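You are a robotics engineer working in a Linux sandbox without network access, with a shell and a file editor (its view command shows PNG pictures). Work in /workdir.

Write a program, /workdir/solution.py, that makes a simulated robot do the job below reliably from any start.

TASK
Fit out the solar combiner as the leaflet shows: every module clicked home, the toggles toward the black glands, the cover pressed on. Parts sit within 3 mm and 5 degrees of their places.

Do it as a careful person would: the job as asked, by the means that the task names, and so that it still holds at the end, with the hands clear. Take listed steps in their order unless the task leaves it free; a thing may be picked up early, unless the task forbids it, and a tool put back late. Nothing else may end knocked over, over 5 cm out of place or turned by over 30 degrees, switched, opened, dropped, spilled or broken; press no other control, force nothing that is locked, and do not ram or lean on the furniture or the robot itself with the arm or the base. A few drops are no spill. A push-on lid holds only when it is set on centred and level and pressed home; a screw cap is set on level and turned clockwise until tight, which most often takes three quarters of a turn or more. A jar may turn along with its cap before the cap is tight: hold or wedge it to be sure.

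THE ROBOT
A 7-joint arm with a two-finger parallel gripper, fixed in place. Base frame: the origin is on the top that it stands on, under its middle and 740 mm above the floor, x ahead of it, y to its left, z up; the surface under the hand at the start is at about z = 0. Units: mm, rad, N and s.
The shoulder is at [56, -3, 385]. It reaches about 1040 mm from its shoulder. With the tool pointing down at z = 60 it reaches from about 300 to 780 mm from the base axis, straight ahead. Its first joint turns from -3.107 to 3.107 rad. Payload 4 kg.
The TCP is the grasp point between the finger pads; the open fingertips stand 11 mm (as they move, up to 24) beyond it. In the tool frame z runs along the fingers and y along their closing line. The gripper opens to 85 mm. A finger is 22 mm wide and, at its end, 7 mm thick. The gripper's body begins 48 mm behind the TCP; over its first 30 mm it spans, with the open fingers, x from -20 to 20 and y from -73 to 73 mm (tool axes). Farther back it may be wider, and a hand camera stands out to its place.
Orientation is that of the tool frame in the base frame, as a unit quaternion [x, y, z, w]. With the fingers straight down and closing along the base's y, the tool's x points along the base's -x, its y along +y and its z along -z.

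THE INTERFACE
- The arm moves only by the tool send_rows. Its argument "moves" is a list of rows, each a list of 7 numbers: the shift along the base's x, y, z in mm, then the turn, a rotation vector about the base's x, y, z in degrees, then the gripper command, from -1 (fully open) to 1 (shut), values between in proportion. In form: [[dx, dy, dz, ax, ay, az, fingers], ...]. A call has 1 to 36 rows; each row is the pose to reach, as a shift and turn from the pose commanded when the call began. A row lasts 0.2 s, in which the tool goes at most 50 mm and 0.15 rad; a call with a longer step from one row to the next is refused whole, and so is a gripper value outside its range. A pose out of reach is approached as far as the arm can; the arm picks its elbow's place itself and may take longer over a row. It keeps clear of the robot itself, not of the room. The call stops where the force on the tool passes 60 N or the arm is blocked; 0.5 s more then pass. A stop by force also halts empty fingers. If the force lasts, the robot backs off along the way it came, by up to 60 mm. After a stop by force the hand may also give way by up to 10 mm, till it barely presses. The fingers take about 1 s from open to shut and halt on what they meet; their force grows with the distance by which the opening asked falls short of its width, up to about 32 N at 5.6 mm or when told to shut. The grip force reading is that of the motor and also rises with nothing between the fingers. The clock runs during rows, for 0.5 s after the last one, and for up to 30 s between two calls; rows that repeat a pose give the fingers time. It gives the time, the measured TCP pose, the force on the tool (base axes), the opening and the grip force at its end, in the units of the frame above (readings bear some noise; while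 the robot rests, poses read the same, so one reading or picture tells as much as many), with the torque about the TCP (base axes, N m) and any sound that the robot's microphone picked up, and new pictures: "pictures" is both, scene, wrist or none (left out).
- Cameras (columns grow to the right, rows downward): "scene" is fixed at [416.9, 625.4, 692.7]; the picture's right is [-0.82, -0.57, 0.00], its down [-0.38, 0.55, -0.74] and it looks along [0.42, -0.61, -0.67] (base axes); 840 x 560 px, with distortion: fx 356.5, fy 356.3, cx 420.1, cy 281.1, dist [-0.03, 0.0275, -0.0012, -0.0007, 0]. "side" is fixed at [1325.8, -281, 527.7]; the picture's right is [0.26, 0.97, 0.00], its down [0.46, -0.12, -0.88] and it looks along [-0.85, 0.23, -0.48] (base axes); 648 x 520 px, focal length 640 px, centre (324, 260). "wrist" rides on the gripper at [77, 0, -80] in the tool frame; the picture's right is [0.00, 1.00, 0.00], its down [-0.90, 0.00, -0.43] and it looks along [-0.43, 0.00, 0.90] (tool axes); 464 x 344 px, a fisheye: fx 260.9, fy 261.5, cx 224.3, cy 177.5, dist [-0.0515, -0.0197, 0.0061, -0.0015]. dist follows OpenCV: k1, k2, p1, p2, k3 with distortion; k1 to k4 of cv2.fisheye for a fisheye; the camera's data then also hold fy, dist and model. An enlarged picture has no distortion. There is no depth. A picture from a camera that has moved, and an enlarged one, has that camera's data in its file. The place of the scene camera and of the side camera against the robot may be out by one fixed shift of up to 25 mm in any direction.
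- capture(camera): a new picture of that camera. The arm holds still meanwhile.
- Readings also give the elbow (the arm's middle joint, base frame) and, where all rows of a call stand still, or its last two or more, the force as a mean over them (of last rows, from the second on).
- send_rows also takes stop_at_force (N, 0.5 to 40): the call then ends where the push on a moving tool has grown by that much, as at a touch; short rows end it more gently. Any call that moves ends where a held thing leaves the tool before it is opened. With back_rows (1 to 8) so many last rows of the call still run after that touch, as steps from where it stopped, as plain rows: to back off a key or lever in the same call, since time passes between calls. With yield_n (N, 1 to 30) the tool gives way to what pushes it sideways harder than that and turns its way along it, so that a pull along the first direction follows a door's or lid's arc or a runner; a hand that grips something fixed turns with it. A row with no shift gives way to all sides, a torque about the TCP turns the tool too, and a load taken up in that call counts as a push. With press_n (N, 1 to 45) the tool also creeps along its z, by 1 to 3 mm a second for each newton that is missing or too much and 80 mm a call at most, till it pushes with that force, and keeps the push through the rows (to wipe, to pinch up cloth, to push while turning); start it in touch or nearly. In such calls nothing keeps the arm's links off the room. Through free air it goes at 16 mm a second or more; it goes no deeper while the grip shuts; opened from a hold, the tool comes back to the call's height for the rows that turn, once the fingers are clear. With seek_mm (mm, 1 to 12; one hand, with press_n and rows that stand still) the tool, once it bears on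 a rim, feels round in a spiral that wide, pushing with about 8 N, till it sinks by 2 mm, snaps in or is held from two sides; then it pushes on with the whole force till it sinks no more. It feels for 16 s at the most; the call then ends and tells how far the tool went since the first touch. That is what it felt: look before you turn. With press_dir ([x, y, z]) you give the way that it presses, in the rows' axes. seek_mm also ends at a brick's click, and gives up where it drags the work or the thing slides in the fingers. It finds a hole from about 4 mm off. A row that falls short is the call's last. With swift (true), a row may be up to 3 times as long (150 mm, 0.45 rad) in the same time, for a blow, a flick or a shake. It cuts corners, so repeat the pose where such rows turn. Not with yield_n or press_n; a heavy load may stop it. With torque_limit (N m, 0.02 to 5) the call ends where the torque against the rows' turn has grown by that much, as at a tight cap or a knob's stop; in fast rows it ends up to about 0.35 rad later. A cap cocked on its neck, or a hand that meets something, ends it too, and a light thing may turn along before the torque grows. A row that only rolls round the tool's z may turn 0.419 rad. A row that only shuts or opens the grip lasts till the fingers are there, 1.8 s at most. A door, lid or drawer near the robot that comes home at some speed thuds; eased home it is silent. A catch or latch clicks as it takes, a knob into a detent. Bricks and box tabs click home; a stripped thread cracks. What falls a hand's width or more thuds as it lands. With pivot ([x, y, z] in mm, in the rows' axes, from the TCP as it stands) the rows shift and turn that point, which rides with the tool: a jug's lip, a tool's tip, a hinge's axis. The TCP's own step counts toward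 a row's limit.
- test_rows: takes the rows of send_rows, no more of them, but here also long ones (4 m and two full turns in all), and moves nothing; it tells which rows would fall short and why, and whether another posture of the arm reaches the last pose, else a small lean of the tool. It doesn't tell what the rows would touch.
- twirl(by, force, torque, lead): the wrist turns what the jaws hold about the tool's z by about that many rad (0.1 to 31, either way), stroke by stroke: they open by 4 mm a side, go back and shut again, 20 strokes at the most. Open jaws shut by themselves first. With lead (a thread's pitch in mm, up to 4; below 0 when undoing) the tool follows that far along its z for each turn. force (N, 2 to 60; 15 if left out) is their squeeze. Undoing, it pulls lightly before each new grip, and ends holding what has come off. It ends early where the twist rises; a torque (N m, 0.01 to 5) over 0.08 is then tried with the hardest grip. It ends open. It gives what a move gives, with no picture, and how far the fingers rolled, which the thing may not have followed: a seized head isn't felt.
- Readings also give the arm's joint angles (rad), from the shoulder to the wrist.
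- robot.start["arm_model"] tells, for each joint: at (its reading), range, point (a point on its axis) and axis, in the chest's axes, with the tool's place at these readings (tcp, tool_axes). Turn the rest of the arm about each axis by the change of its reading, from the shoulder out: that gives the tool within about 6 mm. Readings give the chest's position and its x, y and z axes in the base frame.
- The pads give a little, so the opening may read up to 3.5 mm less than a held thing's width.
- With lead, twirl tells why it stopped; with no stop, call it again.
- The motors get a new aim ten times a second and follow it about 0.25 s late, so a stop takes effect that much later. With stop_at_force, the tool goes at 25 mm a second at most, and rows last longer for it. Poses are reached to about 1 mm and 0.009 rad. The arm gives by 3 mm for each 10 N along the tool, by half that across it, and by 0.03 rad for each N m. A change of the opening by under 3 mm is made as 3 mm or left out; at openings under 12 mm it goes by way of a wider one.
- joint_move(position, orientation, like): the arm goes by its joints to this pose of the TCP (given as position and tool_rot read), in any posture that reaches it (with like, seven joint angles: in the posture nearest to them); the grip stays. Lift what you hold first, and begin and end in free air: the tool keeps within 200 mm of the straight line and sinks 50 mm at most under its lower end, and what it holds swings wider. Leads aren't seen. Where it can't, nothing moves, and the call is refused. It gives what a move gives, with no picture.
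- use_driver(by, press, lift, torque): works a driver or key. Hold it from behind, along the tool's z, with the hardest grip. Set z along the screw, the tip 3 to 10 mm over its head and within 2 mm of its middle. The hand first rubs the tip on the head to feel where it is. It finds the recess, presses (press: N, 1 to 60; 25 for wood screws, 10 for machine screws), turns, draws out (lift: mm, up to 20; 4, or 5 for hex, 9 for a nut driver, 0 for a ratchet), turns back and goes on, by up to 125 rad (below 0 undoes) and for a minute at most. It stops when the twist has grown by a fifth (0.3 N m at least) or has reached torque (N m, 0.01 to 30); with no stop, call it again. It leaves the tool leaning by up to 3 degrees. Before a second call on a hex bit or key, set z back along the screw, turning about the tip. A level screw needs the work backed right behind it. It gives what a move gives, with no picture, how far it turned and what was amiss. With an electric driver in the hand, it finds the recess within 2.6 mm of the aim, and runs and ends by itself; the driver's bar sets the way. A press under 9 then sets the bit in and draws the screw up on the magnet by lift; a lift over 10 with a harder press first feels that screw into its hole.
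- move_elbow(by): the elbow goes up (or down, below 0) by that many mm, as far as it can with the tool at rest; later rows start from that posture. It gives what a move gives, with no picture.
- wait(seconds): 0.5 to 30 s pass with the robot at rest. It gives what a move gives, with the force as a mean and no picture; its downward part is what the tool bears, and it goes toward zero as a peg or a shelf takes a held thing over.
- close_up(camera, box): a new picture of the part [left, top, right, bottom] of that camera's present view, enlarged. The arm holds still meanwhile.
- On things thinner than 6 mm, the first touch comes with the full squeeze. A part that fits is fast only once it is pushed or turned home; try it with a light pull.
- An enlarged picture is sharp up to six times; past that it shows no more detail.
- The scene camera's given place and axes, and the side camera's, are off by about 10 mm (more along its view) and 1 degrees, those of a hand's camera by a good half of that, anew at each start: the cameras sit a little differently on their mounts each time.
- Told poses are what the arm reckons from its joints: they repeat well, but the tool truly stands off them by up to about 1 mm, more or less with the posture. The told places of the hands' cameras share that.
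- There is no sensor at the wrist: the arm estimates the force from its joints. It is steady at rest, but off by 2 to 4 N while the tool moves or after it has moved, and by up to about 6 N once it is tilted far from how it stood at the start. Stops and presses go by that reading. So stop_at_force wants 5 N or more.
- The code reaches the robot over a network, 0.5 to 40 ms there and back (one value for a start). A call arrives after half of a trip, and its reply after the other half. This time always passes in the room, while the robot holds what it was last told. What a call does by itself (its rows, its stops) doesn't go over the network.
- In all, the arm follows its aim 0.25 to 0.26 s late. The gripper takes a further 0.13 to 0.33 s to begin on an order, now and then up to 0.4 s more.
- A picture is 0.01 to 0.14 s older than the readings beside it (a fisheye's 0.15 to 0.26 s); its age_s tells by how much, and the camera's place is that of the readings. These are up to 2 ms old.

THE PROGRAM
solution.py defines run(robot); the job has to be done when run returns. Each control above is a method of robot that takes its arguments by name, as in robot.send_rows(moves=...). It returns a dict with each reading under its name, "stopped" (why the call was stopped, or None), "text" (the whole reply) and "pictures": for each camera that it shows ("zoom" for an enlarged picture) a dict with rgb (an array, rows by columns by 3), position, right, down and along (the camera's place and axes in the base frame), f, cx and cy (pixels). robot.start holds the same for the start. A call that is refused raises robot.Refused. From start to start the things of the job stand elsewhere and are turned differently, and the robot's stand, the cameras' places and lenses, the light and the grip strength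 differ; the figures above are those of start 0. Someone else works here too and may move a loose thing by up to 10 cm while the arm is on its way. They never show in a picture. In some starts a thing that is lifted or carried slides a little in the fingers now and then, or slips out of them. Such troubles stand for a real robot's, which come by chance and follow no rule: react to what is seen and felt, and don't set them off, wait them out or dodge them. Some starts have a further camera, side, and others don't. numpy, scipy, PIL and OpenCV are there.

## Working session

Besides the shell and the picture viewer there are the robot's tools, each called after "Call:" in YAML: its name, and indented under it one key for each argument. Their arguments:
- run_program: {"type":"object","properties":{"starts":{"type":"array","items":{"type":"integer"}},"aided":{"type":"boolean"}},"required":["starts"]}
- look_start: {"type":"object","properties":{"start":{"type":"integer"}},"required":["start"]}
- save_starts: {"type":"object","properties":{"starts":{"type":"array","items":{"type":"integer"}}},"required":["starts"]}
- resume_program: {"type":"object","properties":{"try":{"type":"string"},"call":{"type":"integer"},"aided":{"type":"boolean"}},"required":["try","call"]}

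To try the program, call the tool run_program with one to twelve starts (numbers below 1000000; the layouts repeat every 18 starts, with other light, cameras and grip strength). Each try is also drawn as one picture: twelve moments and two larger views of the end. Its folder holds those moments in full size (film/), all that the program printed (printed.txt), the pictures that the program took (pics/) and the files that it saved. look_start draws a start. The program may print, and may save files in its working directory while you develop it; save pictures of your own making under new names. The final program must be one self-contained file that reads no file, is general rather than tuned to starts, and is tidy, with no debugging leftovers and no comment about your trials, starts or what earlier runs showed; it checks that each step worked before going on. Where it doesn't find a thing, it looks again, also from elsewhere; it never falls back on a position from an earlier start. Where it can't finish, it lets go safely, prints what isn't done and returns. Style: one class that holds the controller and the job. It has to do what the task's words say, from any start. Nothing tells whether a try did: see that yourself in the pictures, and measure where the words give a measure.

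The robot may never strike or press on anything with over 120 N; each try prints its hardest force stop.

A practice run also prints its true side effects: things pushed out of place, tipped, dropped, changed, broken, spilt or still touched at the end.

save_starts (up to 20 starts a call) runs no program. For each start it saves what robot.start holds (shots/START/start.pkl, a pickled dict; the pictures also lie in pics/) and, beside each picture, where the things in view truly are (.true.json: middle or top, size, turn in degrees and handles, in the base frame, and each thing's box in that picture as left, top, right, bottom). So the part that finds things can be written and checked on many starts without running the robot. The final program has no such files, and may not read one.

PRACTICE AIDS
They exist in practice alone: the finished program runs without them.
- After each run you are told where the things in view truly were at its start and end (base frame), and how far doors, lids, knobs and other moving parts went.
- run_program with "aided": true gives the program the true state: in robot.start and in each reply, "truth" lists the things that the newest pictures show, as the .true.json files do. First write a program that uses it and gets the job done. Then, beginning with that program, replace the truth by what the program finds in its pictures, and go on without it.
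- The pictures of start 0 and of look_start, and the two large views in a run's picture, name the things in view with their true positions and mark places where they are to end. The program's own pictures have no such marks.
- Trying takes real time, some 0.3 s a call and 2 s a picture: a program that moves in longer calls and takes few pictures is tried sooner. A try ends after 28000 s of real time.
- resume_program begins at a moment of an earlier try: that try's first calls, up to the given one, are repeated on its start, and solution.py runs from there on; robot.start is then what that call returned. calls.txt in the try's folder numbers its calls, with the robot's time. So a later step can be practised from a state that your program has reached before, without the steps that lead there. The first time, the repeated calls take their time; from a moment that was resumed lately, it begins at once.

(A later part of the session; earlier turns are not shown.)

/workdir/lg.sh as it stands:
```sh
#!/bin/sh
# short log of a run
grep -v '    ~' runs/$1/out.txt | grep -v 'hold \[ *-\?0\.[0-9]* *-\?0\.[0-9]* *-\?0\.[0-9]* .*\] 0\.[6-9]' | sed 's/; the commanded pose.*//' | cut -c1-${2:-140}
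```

Call:
run_program:
  starts: [15,10,2,1]
  aided: true

```text
start 15: the program ran to its end; ended at 1195 s after 656 calls; force stops 0; side effects: none; picture: runs/026_start15/film.png
truly, at the start (base frame, mm): string breaker middle [461.0, 430.0, 36.0], turned -172.0 degrees; string breaker middle [543.0, 379.0, 36.0], turned -166.0 degrees; string breaker middle [506.0, 505.0, 36.0], turned -127.0 degrees; string breaker middle [590.0, 416.0, 36.0], turned -140.0 degrees; main isolator middle [618.0, 604.0, 18.0], turned -119.0 degrees; surge base middle [713.0, 320.0, 18.0], turned 76.0 degrees; surge cartridge middle [545.0, 117.0, 9.0], turned 170.0 degrees; surge cartridge middle [255.0, 264.0, 9.0], turned -54.0 degrees; end stop middle [313.0, 162.0, 5.0], turned 160.0 degrees; clear cover middle [322.0, -25.0, 39.0], turned -140.0 degrees; leaflet middle [727.0, 89.0, 133.0], turned -135.0 degrees
truly, at the end (base frame, mm): string breaker middle [496.0, 277.0, 43.0], turned -135.0 degrees; string breaker middle [484.0, 265.0, 43.0], turned -135.0 degrees; string breaker middle [458.0, 239.0, 43.0], turned -135.0 degrees; string breaker middle [471.0, 252.0, 43.0], turned -135.0 degrees; main isolator middle [439.0, 220.0, 43.0], turned -135.0 degrees; surge base middle [414.0, 195.0, 30.0], turned 45.0 degrees; surge cartridge middle [340.0, 381.0, 9.0], turned -180.0 degrees; surge cartridge middle [419.0, 200.0, 50.0], turned -135.0 degrees; end stop middle [313.0, 162.0, 5.0], turned 160.0 degrees; clear cover middle [322.0, -25.0, 39.0], turned -140.0 degrees
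Trouble('the cartridge could not be fitted') seated 7 picks 19 troubles 5 cpu 77 wall 411

start 10: the program ran to its end; ended at 1061 s after 649 calls; force stops 0; side effects: none; picture: runs/026_start10/film.png
truly, at the start (base frame, mm): string breaker middle [477.0, 34.0, 36.0], turned 77.0 degrees; string breaker middle [355.0, 57.0, 36.0], turned 46.0 degrees; string breaker middle [438.0, -51.0, 36.0], turned 15.0 degrees; string breaker middle [207.0, -20.0, 36.0], turned 70.0 degrees; main isolator middle [311.0, 251.0, 18.0], turned 11.0 degrees; surge base middle [154.0, 184.0, 18.0], turned 53.0 degrees; surge cartridge middle [603.0, 158.0, 9.0], turned 175.0 degrees; surge cartridge middle [403.0, 325.0, 9.0], turned -114.0 degrees; end stop middle [676.0, 266.0, 5.0], turned -32.0 degrees; clear cover middle [617.0, 446.0, 39.0], turned 48.0 degrees
truly, at the end (base frame, mm): string breaker middle [423.0, 147.0, 43.0], turned 45.0 degrees; string breaker middle [436.0, 160.0, 43.0], turned 45.0 degrees; string breaker middle [448.0, 173.0, 43.0], turned 45.0 degrees; string breaker middle [461.0, 185.0, 43.0], turned 45.0 degrees; main isolator middle [480.0, 204.0, 43.0], turned 45.0 degrees; surge base middle [506.0, 230.0, 30.0], turned 45.0 degrees; surge cartridge middle [499.0, 223.0, 50.0], turned 45.0 degrees; surge cartridge middle [512.0, 236.0, 50.0], turned 45.0 degrees; end stop middle [522.0, 246.0, 24.0], turned 44.0 degrees; clear cover middle [470.0, 194.0, 65.0], turned 45.0 degrees; leaflet middle [267.0, 474.0, 133.0], turned 45.0 degrees
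done seated 10 picks 19 troubles 1 cpu 31 wall 344

start 2: the program ran to its end; ended at 1267 s after 736 calls; force stops 0; side effects: none; picture: runs/026_start2/film.png
truly, at the start (base frame, mm): string breaker middle [578.0, 314.0, 36.0], turned -134.0 degrees; string breaker middle [658.0, 317.0, 36.0], turned -129.0 degrees; string breaker middle [708.0, 381.0, 36.0], turned -162.0 degrees; string breaker middle [573.0, 416.0, 36.0], turned -127.0 degrees; main isolator middle [555.0, 131.0, 18.0], turned 100.0 degrees; surge base middle [564.0, 517.0, 18.0], turned -130.0 degrees; surge cartridge middle [400.0, 477.0, 9.0], turned 106.0 degrees; surge cartridge middle [303.0, 268.0, 9.0], turned 161.0 degrees; end stop middle [394.0, 361.0, 5.0], turned -48.0 degrees; clear cover middle [321.0, -30.0, 39.0], turned -150.0 degrees; leaflet middle [626.0, -89.0, 133.0], turned -142.0 degrees
truly, at the end (base frame, mm): string breaker middle [471.0, 252.0, 43.0], turned -135.0 degrees; string breaker middle [496.0, 277.0, 43.0], turned -135.0 degrees; string breaker middle [458.0, 239.0, 43.0], turned -135.0 degrees; string breaker middle [484.0, 265.0, 43.0], turned -135.0 degrees; main isolator middle [439.0, 220.0, 43.0], turned -135.0 degrees; surge base middle [414.0, 195.0, 30.0], turned -135.0 degrees; surge cartridge middle [419.0, 200.0, 51.0], turned -135.0 degrees; surge cartridge middle [407.0, 188.0, 51.0], turned -135.0 degrees; end stop middle [397.0, 178.0, 24.0], turned -135.0 degrees; clear cover middle [449.0, 230.0, 65.0], turned -135.0 degrees; leaflet middle [626.0, -89.0, 133.0], turned -142.0 degrees
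done seated 10 picks 22 troubles 3 cpu 69 wall 439

start 1: the program ran to its end; ended at 1133 s after 674 calls; force stops 0; side effects: none; picture: runs/026_start1/film.png
truly, at the start (base frame, mm): string breaker middle [649.0, 80.0, 36.0], turned -176.0 degrees; string breaker middle [672.0, 177.0, 36.0], turned 149.0 degrees; string breaker middle [660.0, 278.0, 36.0], turned 163.0 degrees; string breaker middle [731.0, 63.0, 36.0], turned -148.0 degrees; main isolator middle [388.0, 280.0, 18.0], turned 104.0 degrees; surge base middle [520.0, 10.0, 18.0], turned 65.0 degrees; surge cartridge middle [135.0, 269.0, 9.0], turned -139.0 degrees; surge cartridge middle [511.0, 288.0, 9.0], turned -160.0 degrees; end stop middle [432.0, 26.0, 5.0], turned 41.0 degrees; clear cover middle [270.0, 29.0, 39.0], turned -159.0 degrees
truly, at the end (base frame, mm): string breaker middle [493.0, 145.0, 43.0], turned 180.0 degrees; string breaker middle [529.0, 145.0, 43.0], turned 180.0 degrees; string breaker middle [511.0, 145.0, 43.0], turned 180.0 degrees; string breaker middle [547.0, 145.0, 43.0], turned -180.0 degrees; main isolator middle [466.0, 145.0, 43.0], turned -180.0 degrees; surge base middle [430.0, 145.0, 30.0], turned 180.0 degrees; surge cartridge middle [421.0, 145.0, 50.0], turned 180.0 degrees; surge cartridge middle [439.0, 145.0, 51.0], turned -180.0 degrees; end stop middle [407.0, 145.0, 24.0], turned 180.0 degrees; clear cover middle [480.0, 145.0, 65.0], turned -180.0 degrees; leaflet middle [552.0, -189.0, 133.0], turned 179.0 degrees
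done seated 10 picks 19 troubles 1 cpu 55 wall 393
```

```bash
cd /workdir; cat > tr.sh <<'E'
#!/bin/sh
# troubles of runs
for r in runs/$1_start*; do echo "== $r"; grep -h -e Trouble -e REFUSED -e Error -e HEARD $r/out.txt | cut -c1-${2:-90} | sed 's/ {.*//' | sort | uniq -c | sort -rn | head -${3:-8}; done
E
chmod +x tr.sh; ./tr.sh 026
```

```text
== runs/026_start1
      5 REFUSED joint_move it found no way there; nothing moved
      1 Trouble: the cartridge is not where it was.
== runs/026_start10
      1 Trouble: the end stop is not where it was.
== runs/026_start15
      4 Trouble: the cartridge is not where it was.
      3 REFUSED joint_move it found no way there; nothing moved
      1 main.Trouble: the cartridge could not be fitted
      1     raise Trouble(f'the
== runs/026_start2
      3 REFUSED joint_move it found no way there; nothing moved
      1 Trouble: the hand did not get through (stopped in row 3: the held thing left the tool; the
      1 Trouble: the hand did not get through (stopped in row 2: the held thing left the tool; the
      1 Trouble: the arm did not get there (the held thing left the tool; the commanded pose is no
      1    HEARD joint_move thud
```

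```bash
cd /workdir && for s in 10 2; do tail -17 runs/026_start$s/out.txt | cut -c1-130; done; grep -h "  seat" runs/026_start{1,10,2}/out.txt | cut -c1-110 | sed 's/^[^]]*\]//' ; ./lg.sh 026_start15 | grep -v -e hold -e "  seat" | awk '/SEATED surge/{f=1} f' | cut -c1-120
```

```text
[614 1002s]   note - + cover:up(614,444)0.76
[614 1002s] PICK cover:up(614,444)0.76 w 14 tilt 0
[628 1032s]   hold [ 0.2  0.   0.3 -0.  -0.   0. ] 0.64 open 14.0
[628 1032s] push_home
[631 1037s]   hold [0. 0. 0. 0. 0. 0.] 0.6 open 14.0
[634 1042s]   hold [0. 0. 0. 0. 0. 0.] 0.61 open 14.0
[637 1046s]     ~ [ 0.1 -0.3  2.9 -0.   0.1  0. ] F [ 0.6 -2.8 -0.4] M [0.2 0.1 0. ] stopped in row 7: the force on the tool chang
[638 1047s]     ~ [ 0.1 -0.4  2.7  0.  -0.   0. ] F [ 0.8 -2.   6.3] M [ 0.1  0.2 -0. ]  
[639 1048s]     ~ [ 0.1 -0.5  2.6 -0.1  0.   0. ] F [ 0.8 -1.8 11.7] M [ 0.1  0.3 -0. ]  
[640 1049s]     ~ [ 0.  -0.3  2.6  0.1 -0.1  0. ] F [ 1.7 -0.8 15.3] M [ 0.2  0.4 -0. ]  
[641 1050s]     ~ [ 0.  -0.4  2.5  0.1 -0.1  0. ] F [ 0.8 -0.5 19.5] M [ 0.2  0.4 -0. ]  
[642 1052s]     ~ [-0.1 -0.2  1.3 -0.  -0.1  0.2] F [ 1.9  0.8 24.5] M [-0.1  0.6 -0.1]  snap
[643 1053s]     ~ [ 0.  -0.5  1.3 -0.2 -0.3  0.2] F [ 2.3 -1.5 17. ] M [0.1 0.6 0. ]  
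[644 1054s]     ~ [ 0.1 -0.3  1.3 -0.1 -0.3  0.2] F [ 3.8 -1.7  5.1] M [ 0.   0.7 -0.1]  
[645 1055s]     ~ [-0.5 -0.2  0.5 -0.1 -0.3  0.2] F [ 1.  -0.8  2.1] M [-0.1  0.2  0.1]  
[648 1058s]   seat [ 0.2  0.1 -0.1 -0.1 -0.  -0.1] 0.78 [([0.1, -0.4, 1.3], 0)]
[649 1061s] SEATED cover
[698 1200s]   note - + cover:up(322,-31)0.81
[698 1200s] PICK cover:up(322,-31)0.81 w 14 tilt 0
[712 1239s]   hold [-0.2  0.1  0.2  0.  -0.  -0. ] 0.64 open 14.1
[712 1239s] push_home
[715 1242s]   hold [0. 0. 0. 0. 0. 0.] 0.63 open 14.1
[718 1247s]   hold [0. 0. 0. 0. 0. 0.] 0.63 open 14.1
[721 1252s]     ~ [ 0.4 -0.2  2.6 -0.  -0.1  0.1] F [ 0.7  1.8 -2.6] M [-0.2  0.4  0.2] stopped in row 8: the force on the tool ch
[722 1253s]     ~ [ 0.1 -0.4  2.5 -0.1 -0.   0.1] F [0.8 2.1 2.6] M [-0.2  0.3  0.2]  
[723 1254s]     ~ [ 0.1 -0.4  2.4 -0.1 -0.   0.1] F [1.  2.1 8.3] M [-0.2  0.2  0.2]  
[724 1255s]     ~ [ 0.4 -0.4  2.3 -0.1 -0.   0.1] F [-0.6  1.6 13.2] M [-0.2  0.1  0.2]  
[725 1256s]     ~ [ 0.4 -0.2  2.1  0.   0.2  0.1] F [-0.7  1.7 16.3] M [-0.2  0.1  0.1]  
[726 1257s]     ~ [-0.1 -0.4  1.3 -0.   0.5  0.1] F [-1.5  2.3 18.6] M [-0.2  0.1  0.2]  snap
[727 1258s]     ~ [-0.5 -0.2  1.2  0.1  0.8  0.1] F [2.5 2.5 8.6] M [-0.2  0.6  0.2]  
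[728 1259s]     ~ [-0.5 -0.2  1.2  0.1  0.8  0.1] F [ 1.9  2.2 -1.5] M [-0.2  0.7  0.2]  
[729 1260s]     ~ [-0.5 -0.2  1.2  0.1  0.8  0.1] F [ 0.8  2.3 -0.6] M [-0.2  0.3  0.2]  
[732 1264s]   seat [-0.   0.1 -0.1  0.1  0.   0. ] 0.77 [([0.0, -0.2, 1.5], 0)]
[733 1267s] SEATED cover
   seat [ 0.3  0.1 -0.1  0.  -0.1  0. ] 0.85 [([0.1, -0.4, 0.6], 0)]
   seat [-0.1 -0.  -0.1 -0.   0.2 -0.1] 0.87 [([0.1, -0.4, 0.6], 0)]
   seat [-0.2 -0.  -0.1  0.   0.2 -0.1] 0.86 [([0.1, -0.4, 0.6], 0)]
   seat [-0.   0.1 -0.1 -0.   0.2 -0.1] 0.86 [([0.1, -0.4, 0.6], 0)]
   seat [ 0.2  0.1 -0.  -0.1  0.   0. ] 0.92 [([0.1, -0.3, 0.6], 0)]
   seat [ 0.2 -0.   0.2  0.   0.  -0.1] 0.78 [([0.1, -0.3, 0.9], 0)]
   seat [ 0.6  0.1 -0.2 -0.   0.2 -0. ] 0.88 [([1.1, -0.3, 0.8], 1)]
   seat [ 0.2  0.2 -0.  -0.   0.1  0. ] 0.96 [([0.1, -0.2, -0.2], 0)]
   seat [ 0.5 -0.  -0.1  0.   0.1 -0.1] 0.89 [([0.6, -0.2, 0.4], 0)]
   seat [ 0.3  0.3 -0.1 -0.  -0.  -0.1] 0.73 [([0.1, -0.3, 1.6], 0)]
   seat [-0.5  0.   0.1  0.1  0.3 -0.1] 0.88 [([0.6, -0.4, 0.4], 0)]
   seat [-0.3  0.1 -0.   0.   0.3  0.1] 0.88 [([1.0, -0.4, 0.4], 0)]
   seat [-0.5  0.2  0.   0.   0.3 -0. ] 0.9 [([0.7, 0.3, 0.4], 0)]
   seat [ 0.4  0.3  0.1 -0.   0.  -0. ] 0.9 [([0.4, -0.4, 0.4], 0)]
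   seat [-0.5  0.1  0.   0.   0.2 -0. ] 0.87 [([0.2, -0.4, 0.4], 0)]
   seat [-0.4 -0.1  0.2  0.2  0.2  0. ] 0.83 [([1.0, -0.5, 0.8], 0)]
   seat [-0.5  0.2  0.1  0.1  0.1  0. ] 0.86 [([0.1, -0.4, -0.4], 0)]
   seat [-0.3  0.3  0.1  0.1 -0.   0. ] 0.92 [([0.5, -0.5, -0.4], 0)]
   seat [ 0.1  0.1  0.   0.  -0.1 -0. ] 0.84 [([1.1, -0.5, 0.3], 0)]
   seat [ 0.2  0.1 -0.1 -0.1 -0.  -0.1] 0.78 [([0.1, -0.4, 1.3], 0)]
   seat [ 0.  -0.1 -0.   0.2  0.2  0.1] 0.84 [([0.6, -0.2, 0.5], 0)]
   seat [ 0.  -0.  -0.1  0.1  0.2  0. ] 0.82 [([-0.5, -0.2, 0.6], 0)]
   seat [ 0.2  0.1  0.  -0.1 -0.  -0.1] 0.87 [([-0.1, -0.2, 0.6], 0)]
   seat [-0.   0.1 -0.1 -0.1 -0.   0. ] 0.83 [([0.3, -0.2, 0.6], 0)]
   seat [-0.  -0.1 -0.1  0.1  0.2  0. ] 0.87 [([0.2, -0.2, 0.6], 0)]
   seat [ 0.   0.3  0.1 -0.   0.   0. ] 0.82 [([-0.5, -0.2, 0.9], 0)]
   seat [ 0.8 -0.3 -0.2  0.   0.1 -0. ] 0.6 [([1.5, -0.2, 0.8], 2)]
   seat [ 0.6 -0.1  0.1  0.  -0.1  0. ] 0.65 [([1.8, -0.2, 0.8], 0)]
   seat [0. 0. 0. 0. 0. 0.] 0.0 [([1.1, -0.2, 0.4], 0)]
   seat [-0.   0.1 -0.1  0.1  0.   0. ] 0.77 [([0.0, -0.2, 1.5], 0)]
[322 528s] SEATED surge base
[322 528s] inspect cartr:le(258,266)0.92
[325 538s]   note - + cartr:le(253,266)0.96*
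[325 538s] PICK cartr:le(253,266)0.96* w 45 tilt 45
[330 553s]   note - end s:le(311,165)0.90 + end s:le(312,163)0.67
[340 572s] put_down upright
[356 602s] PICK cartr:up(423,465)0.75* w 45 tilt 0
[371 628s] push_home
[392 655s] SEATED cartridge
[392 655s] inspect cartr:le(545,118)0.63
[395 665s]   note - + cartr:le(545,118)0.91
[399 675s]   note - + cartr:le(544,118)0.88
[402 682s]   note - + cartr:le(544,120)0.76
[405 690s]   note - + cartr:le(545,117)0.92
[405 690s] PICK cartr:le(545,117)0.92 w 45 tilt 0
[419 711s] put_down left
[432 735s] PICK cartr:le(423,465)0.90 w 45 tilt 45
[447 762s] put_down upright
[456 784s]    stop stopped in row 9: the force on the tool changed by as much as was asked
[461 794s] PICK cartr:up(423,465)0.75 w 45 tilt 0
[466 806s]   note - cartr:up(423,465)0.75 + cartr:ov(423,466)0.83
Trouble: the cartridge is not where it was.
[469 810s] inspect cartr:ov(423,466)0.83
[472 815s]   note - + cartr:ov(423,467)0.74
[475 826s]   note - + cartr:ov(423,463)0.69
[479 835s]   note - + cartr:ov(421,466)0.65
[483 844s]   note - + cartr:ov(424,465)0.72
[483 844s] PICK cartr:ov(424,465)0.72 w 45 tilt 45
[498 874s] put_down left
[508 894s]    stop stopped in row 9: the force on the tool changed by as much as was asked
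[513 902s] PICK cartr:le(378,423)0.55 w 45 tilt 45
[521 917s]   note - cartr:le(380,424)0.67 +
Trouble: the cartridge is not where it was.
[530 932s]   note - + cartr:le(379,423)0.96
[530 932s] inspect cartr:le(379,423)0.96
[536 947s]   note - + cartr:le(378,422)0.75
[539 953s]   note - + cartr:le(379,425)0.79
[543 961s]   note - + cartr:le(382,422)0.82*
[543 961s] PICK cartr:le(382,422)0.82* w 45 tilt 45
[550 978s]   note - cartr:le(381,423)0.65* +
Trouble: the cartridge is not where it was.
[556 989s]   note - + surge:fr(378,424)0.60
[559 993s]   note - surge:fr(378,424)0.60 + cartr:le(379,424)0.92
[559 993s] inspect cartr:le(379,424)0.92
[565 1008s]   note - + cartr:le(378,422)0.73
[568 1014s]   note - + cartr:le(379,425)0.76
[572 1022s]   note - + cartr:le(382,422)0.79
[572 1022s] PICK cartr:le(382,422)0.79 w 45 tilt 45
[588 1050s] put_down upright
REFUSED joint_move it found no way there; nothing moved {'position': [468.29, 485.45, 192.59], 'like': [1.2, 0.87, 0.0, 
[603 1083s] PICK cartr:up(487,486)0.65 w 45 tilt 0
[608 1091s]   note - cartr:up(487,486)0.65 + cartr:ov(487,487)0.78
Trouble: the cartridge is not where it was.
[611 1097s] inspect cartr:ov(487,487)0.78
[614 1110s]   note - + cartr:ov(485,486)0.66
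[620 1125s]   note - + cartr:ov(488,486)0.64
[624 1135s]   note - + cartr:ov(484,489)0.61
[624 1135s] PICK cartr:ov(484,489)0.61 w 45 tilt 45
[638 1166s] put_down left
REFUSED joint_move it found no way there; nothing moved {'position': [331.44, 379.9, 185.35], 'like': [1.44, 0.72, 0.0, 
[648 1187s]    stop stopped in row 9: the force on the tool changed by as much as was asked
[652 1191s]   note - cartr:le(338,379)0.60 +
Traceback (most recent call last):
  File "/workdir/dev1.py", line 59, in run
    d.fit_out()
  File "/workdir/main.py", line 1411, in fit_out
    raise Trouble(f'the {kind} could not be fitted')
main.Trouble: the cartridge could not be fitted
```

View /workdir/runs/026_start2/film.png

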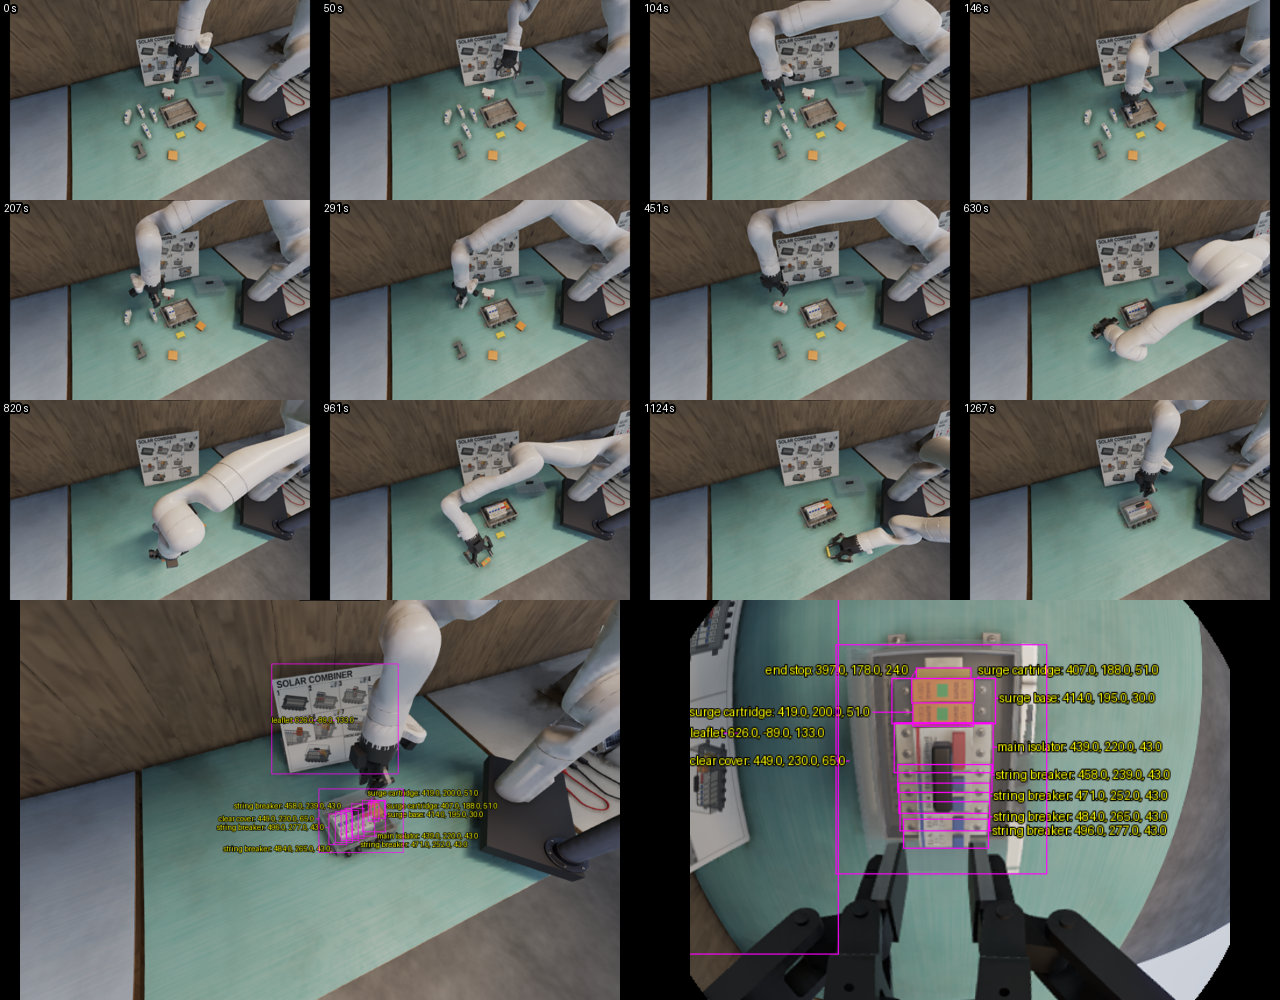

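```bash
cd /workdir && wc -l src/*.py && cat build.sh && cat src/p1.py
```

```text
  253 src/p1.py
  417 src/p2.py
  156 src/p3.py
  272 src/p4.py
  319 src/p5.py
 1417 total
#!/bin/sh
cat src/p[0-9].py > main.py
"""Fits out the solar combiner: breakers, isolator, surge base, cartridges, end stop and cover.

Lengths are in mm and forces in N. A pose is a 4x4 matrix, in the robot's base frame unless said
otherwise. The frame of the box, and of each part as it sits in the box, has x along the rail
toward the end stop, y away from the glands and z up, from the middle of its underside.
"""
import itertools
from collections import Counter
from dataclasses import dataclass
from functools import lru_cache
from types import SimpleNamespace

import cv2
import numpy as np
from scipy.fft import irfft2, next_fast_len, rfft2
from scipy.optimize import least_squares
from scipy.spatial.transform import Rotation

UP = np.array([0.0, 0.0, 1.0])


# ---------------------------------------------------------------- poses

def frame(axes=np.eye(3), origin=(0, 0, 0)):
    pose = np.eye(4)
    pose[:3, :3], pose[:3, 3] = axes, origin
    return pose


def shift(x=0.0, y=0.0, z=0.0):
    return frame(origin=(x, y, z))


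def turn(x=0.0, y=0.0, z=0.0):
    """A turn by a rotation vector in degrees."""
    return frame(cv2.Rodrigues(np.radians([x, y, z]))[0])


def about_z(angle):
    c, s = np.cos(angle), np.sin(angle)
    return np.array([[c, -s, 0], [s, c, 0], [0, 0, 1]])


def about_y(angle):
    c, s = np.cos(angle), np.sin(angle)
    return np.array([[c, 0, s], [0, 1, 0], [-s, 0, c]])


def twist(values):
    """A pose from a shift and a rotation vector in degrees."""
    return shift(*values[:3]) @ turn(*values[3:])


def inv(pose):
    return frame(pose[:3, :3].T, -pose[:3, :3].T @ pose[:3, 3])


def apply(pose, points):
    return np.asarray(points, float) @ pose[:3, :3].T + pose[:3, 3]


def rotvec(axes):
    return Rotation.from_matrix(axes).as_rotvec(degrees=True)


def near(first, second, distance, angle):
    """Whether two poses differ by less than a distance and an angle in degrees."""
    return bool(np.linalg.norm(first[:3, 3] - second[:3, 3]) < distance
                and np.sum(first[:3, :3] * second[:3, :3]) > 1 + 2 * np.cos(np.radians(angle)))


def unit(vector):
    return vector / np.linalg.norm(vector, axis=-1, keepdims=True)


def wrap(angle):
    return (angle + np.pi) % (2 * np.pi) - np.pi


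def heading(vector):
    return np.degrees(np.arctan2(vector[1], vector[0]))


# ---------------------------------------------------------------- shapes

def blocks(*rows):
    """Rows of (x0, x1, y0, y1, z0, z1) as an array of low and high corners."""
    return np.array([row[:6] for row in rows], float).reshape(-1, 3, 2).transpose(0, 2, 1)


def pair(x0, x1, y0, y1, *rest):
    return [(x0, x1, y0, y1, *rest), (x0, x1, -y1, -y0, *rest)]


def module(half, toggle, colour):
    return [*pair(-half, half, 17.85, 40, 0, 5, 'white'), (-half, half, -40, 40, 5, 44, 'white'),
            (-half, half, -22.5, 22.5, 44, 64, 'white'), (-toggle, toggle, -17, -7, 64, 70.7, colour)]


SHAPES = {
    'box': [(-98, 98, -68, 68, 0, 5.1, 'case'), *pair(-98, 98, 61.1, 68, 5.1, 25.2, 'case'),
            (91.1, 98, -61.1, 61.1, 5.1, 25.2, 'case'), (-98, -91.1, -61.1, 61.1, 5.1, 25.2, 'case'),
            *pair(-94.3, 94.3, 61.1, 64.2, 25.2, 31.5, 'case'),
            (91.1, 94.3, -61.1, 61.1, 25.2, 31.5, 'case'), (-94.3, -91.1, -61.1, 61.1, 25.2, 31.5, 'case'),
            (-76.2, 87.7, -17.2, 17.2, 5.1, 11.9, 'case'), (-75.3, 84.05, 44, 58.15, 5.1, 5.2, 'label'),
            *pair(98, 113.9, 36.3, 53.8, 0, 3.4, 'case'), *pair(-113.9, -98, 36.3, 53.8, 0, 3.4, 'case'),
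            (-84.8, -76.2, -22.3, 22.3, 5.1, 39.7, 'black'),
            *[(x - 8, x + 8, -85, -68, 5, 21, 'gland') for x in (-66, -33, 0, 33, 66)]],
    'breaker': module(8.8, 5.7, 'blue'),
    'isolator': module(17.8, 14.1, 'red'),
    'surge base': [*pair(-17.8, 17.8, 17.85, 40, 0, 5, 'slate'), (-17.8, 17.8, -40, 40, 5, 22, 'slate'),
                   *pair(-17.8, 17.8, 23, 40, 22, 44, 'slate')],
    'cartridge': [(-8.85, 8.85, -22.5, 22.5, 0, 42, 'orange'), (-5, 5, -4, 4, 42, 42.1, 'green')],
    'end stop': [*pair(-4.5, 4.5, 17.8, 22.5, 0, 5, 'yellow'), (-4.5, 4.5, -22.5, 22.5, 5, 33, 'yellow')],
    'cover': [(-98, 98, -68, 68, 0, 63, 'glass'), (-25, 25, -7, 7, 63, 77, 'handle')],
    'leaflet foot': [(-250, 250, -50, 50, -1, 0, 'table'), (-210, 210, 0, 50, 0, 1, 'white')],
}
BLOCKS = {kind: blocks(*rows) for kind, rows in SHAPES.items()}
COLOURS = {kind: np.array([row[6] for row in rows]) for kind, rows in SHAPES.items()}
CORNERS = np.array(list(itertools.product((0, 1), repeat=3)))
RESTS = {'upright': turn(), 'left': turn(y=-90), 'right': turn(y=90),
         'front': turn(x=-90), 'back': turn(x=90), 'over': turn(x=180)}


@dataclass(eq=False)
class Part:
    """A part, how well it last matched a picture, and whether its toggle or window has been seen."""
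    kind: str
    pose: np.ndarray
    merit: float = 1.0
    marked: bool = False
    inspected: bool = False

    @property
    def centre(self):
        return apply(self.pose, middle(self.kind))


def opaque(kind):
    return BLOCKS[kind][COLOURS[kind] != 'glass']


def corners(parts):
    return parts[:, None, 0] + CORNERS * (parts[:, None, 1] - parts[:, None, 0])


@lru_cache(maxsize=None)
def middle(kind):
    return (BLOCKS[kind][:, 0].min(0) + BLOCKS[kind][:, 1].max(0)) / 2


@lru_cache(maxsize=None)
def height(kind, rest):
    """How high the middle of a part is in a rest."""
    return -apply(RESTS[rest], corners(BLOCKS[kind]) - middle(kind))[..., 2].min()


def resting(kind, rest, yaw, spot):
    """The pose of a part that rests on the table with its middle over the spot."""
    return frame(about_z(np.radians(yaw)), (spot[0], spot[1], height(kind, rest))) @ RESTS[rest] @ shift(*-middle(kind))


def rest_of(pose):
    return max(RESTS, key=lambda rest: RESTS[rest][2, :3] @ pose[2, :3])


def placed(parts, pose):
    """Blocks at a pose, as rows of middle, half size and axes."""
    axes = np.broadcast_to(pose[:3, :3].ravel(), (len(parts), 9))
    return np.c_[apply(pose, parts.mean(1)), (parts[:, 1] - parts[:, 0]) / 2, axes]


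def clearance(first, second, limit=40.0):
    """The gap between two sets of placed blocks by separating axes, up to the limit."""
    axes = second[:, 6:].reshape(-1, 3, 3)
    offset = first[:, None, :3] - second[None, :, :3]
    outside = np.maximum(abs(np.einsum('abi,bij->abj', offset, axes)) - second[None, :, 3:6], 0)
    i, j = np.nonzero(np.linalg.norm(outside, axis=2) - np.linalg.norm(first[:, None, 3:6], axis=2) < limit)
    if len(i) == 0:
        return limit
    a, b = first[i, 6:].reshape(-1, 3, 3).transpose(0, 2, 1), axes[j].transpose(0, 2, 1)
    tests = np.concatenate([a, b, np.cross(a[:, :, None], b[:, None]).reshape(-1, 9, 3)], axis=1)
    gaps = (abs(tests @ offset[i, j][..., None]) - abs(tests @ a.transpose(0, 2, 1)) @ first[i, 3:6, None]
            - abs(tests @ b.transpose(0, 2, 1)) @ second[j, 3:6, None])[..., 0]
    size = np.linalg.norm(tests, axis=2)
    return min(limit, np.where(size > 0.01, gaps / np.maximum(size, 0.01), -np.inf).max(1).min())


# ---------------------------------------------------------------- the robot

SHOULDER = np.array([60.0, 0.0, 384.8])
UPPER_ARM, FOREARM, HAND = 420.8, 314.3, 309.5
JOINT_LIMITS = np.array([2.9, 2.1, 2.9, 2.48, 2.6, 1.98, 2.9])
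FULLY_OPEN = 85.0
STAND = blocks((-105, 121, -133, 216, 69, 101), (-110, 115, -100, 100, 0, 69), (-105, -30, 130, 205, 101, 1200),
               *[(10, 110, -50, 50, z, z + 85) for z in range(101, 440, 85)])
DOWN = frame(np.diag([1.0, -1.0, -1.0]))
HAND_BODY = blocks((-38, 38, -42, 42, -110, -48), (-20, 20, -73, 73, -78, -48), (38, 97, -20, 20, -116, -73),
                   (-54, -28, -30, 30, -119, -78), (-47, 47, -47, 47, -355, -110), (0, 82, -47, 47, -165, -135))


def fingertip(width):
    """How far the fingertips stand beyond the TCP at an opening."""
    return np.sqrt(57.5 ** 2 - (width / 2 - 5.7) ** 2) - 33


def fingers(narrow, wide):
    """The room that pads and links take, in the tool frame, between two openings."""
    far, near = fingertip(narrow), fingertip(wide)
    return blocks(*pair(-11, 11, narrow / 2, wide / 2 + 7.5, near - 20, far),
                  *pair(-13, 13, narrow / 2, wide / 2 + 15, near - 38, far - 20),
                  *pair(-20, 20, narrow / 2, wide / 2 + 30, -48, far - 37), (-20, 20, -wide / 2, wide / 2, -60, -45))


def links(q):
    """Poses of the upper arm (at the shoulder), the forearm (at the elbow) and the tool."""
    upper = about_z(q[0]) @ about_y(q[1])
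    fore = upper @ about_z(-q[2]) @ about_y(q[3])
    tool = fore @ about_z(-q[4]) @ about_y(q[5]) @ about_z(np.pi - q[6])
    elbow = SHOULDER + UPPER_ARM * upper[:, 2]
    return (frame(upper, SHOULDER), frame(fore, elbow),
            frame(tool, elbow + FOREARM * fore[:, 2] + HAND * tool[:, 2]))


def posture(tool):
    """Joint angles that put the tool at a pose with the elbow as upright as may be, or None."""
    reach = tool[:3, 3] - HAND * tool[:3, 2] - SHOULDER
    length = np.linalg.norm(reach)
    if not 255 < length < 730:
        return None
    along = reach / length
    up = unit(UP - along * along[2])
    side = unit(np.array([along[1], -along[0], 0]))
    flat = np.arctan(tool[:3, 2] @ side / (tool[:3, 2] @ up + 1e-9))
    foot = (UPPER_ARM ** 2 - FOREARM ** 2 + length ** 2) / (2 * length)
    for swivel in (0, np.clip(flat, -0.3, 0.3), 0.3, -0.3, 0.6, -0.6):
        elbow = foot * along + np.sqrt(UPPER_ARM ** 2 - foot ** 2) * (up * np.cos(swivel) + side * np.sin(swivel))
        q1, q2 = np.arctan2(elbow[1], elbow[0]), np.arccos(elbow[2] / UPPER_ARM)
        if elbow[:2] @ reach[:2] < 0:
            q1, q2 = wrap(q1 + np.pi), -q2
        upper = about_z(q1) @ about_y(q2)
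        fore = upper.T @ (reach - elbow) / FOREARM
        q3, q4 = -np.arctan2(fore[1], fore[0]), np.arccos(min(fore[2], 1))
        hand = (upper @ about_z(-q3) @ about_y(q4)).T @ tool[:3, :3]
        q5, q6 = -np.arctan2(hand[1, 2], hand[0, 2]), np.arccos(min(hand[2, 2], 1))
        q7 = np.pi - np.arctan2(hand[2, 1], -hand[2, 0])
        if abs(q5) > 2:
            q5, q6, q7 = q5 + np.pi, -q6, q7 + np.pi
        q = wrap(np.array([q1, q2, q3, q4, q5, q6, q7]))
        if (abs(q) < JOINT_LIMITS).all() and (abs(q6) > 0.2 or swivel == flat):
            return q
    return None
```

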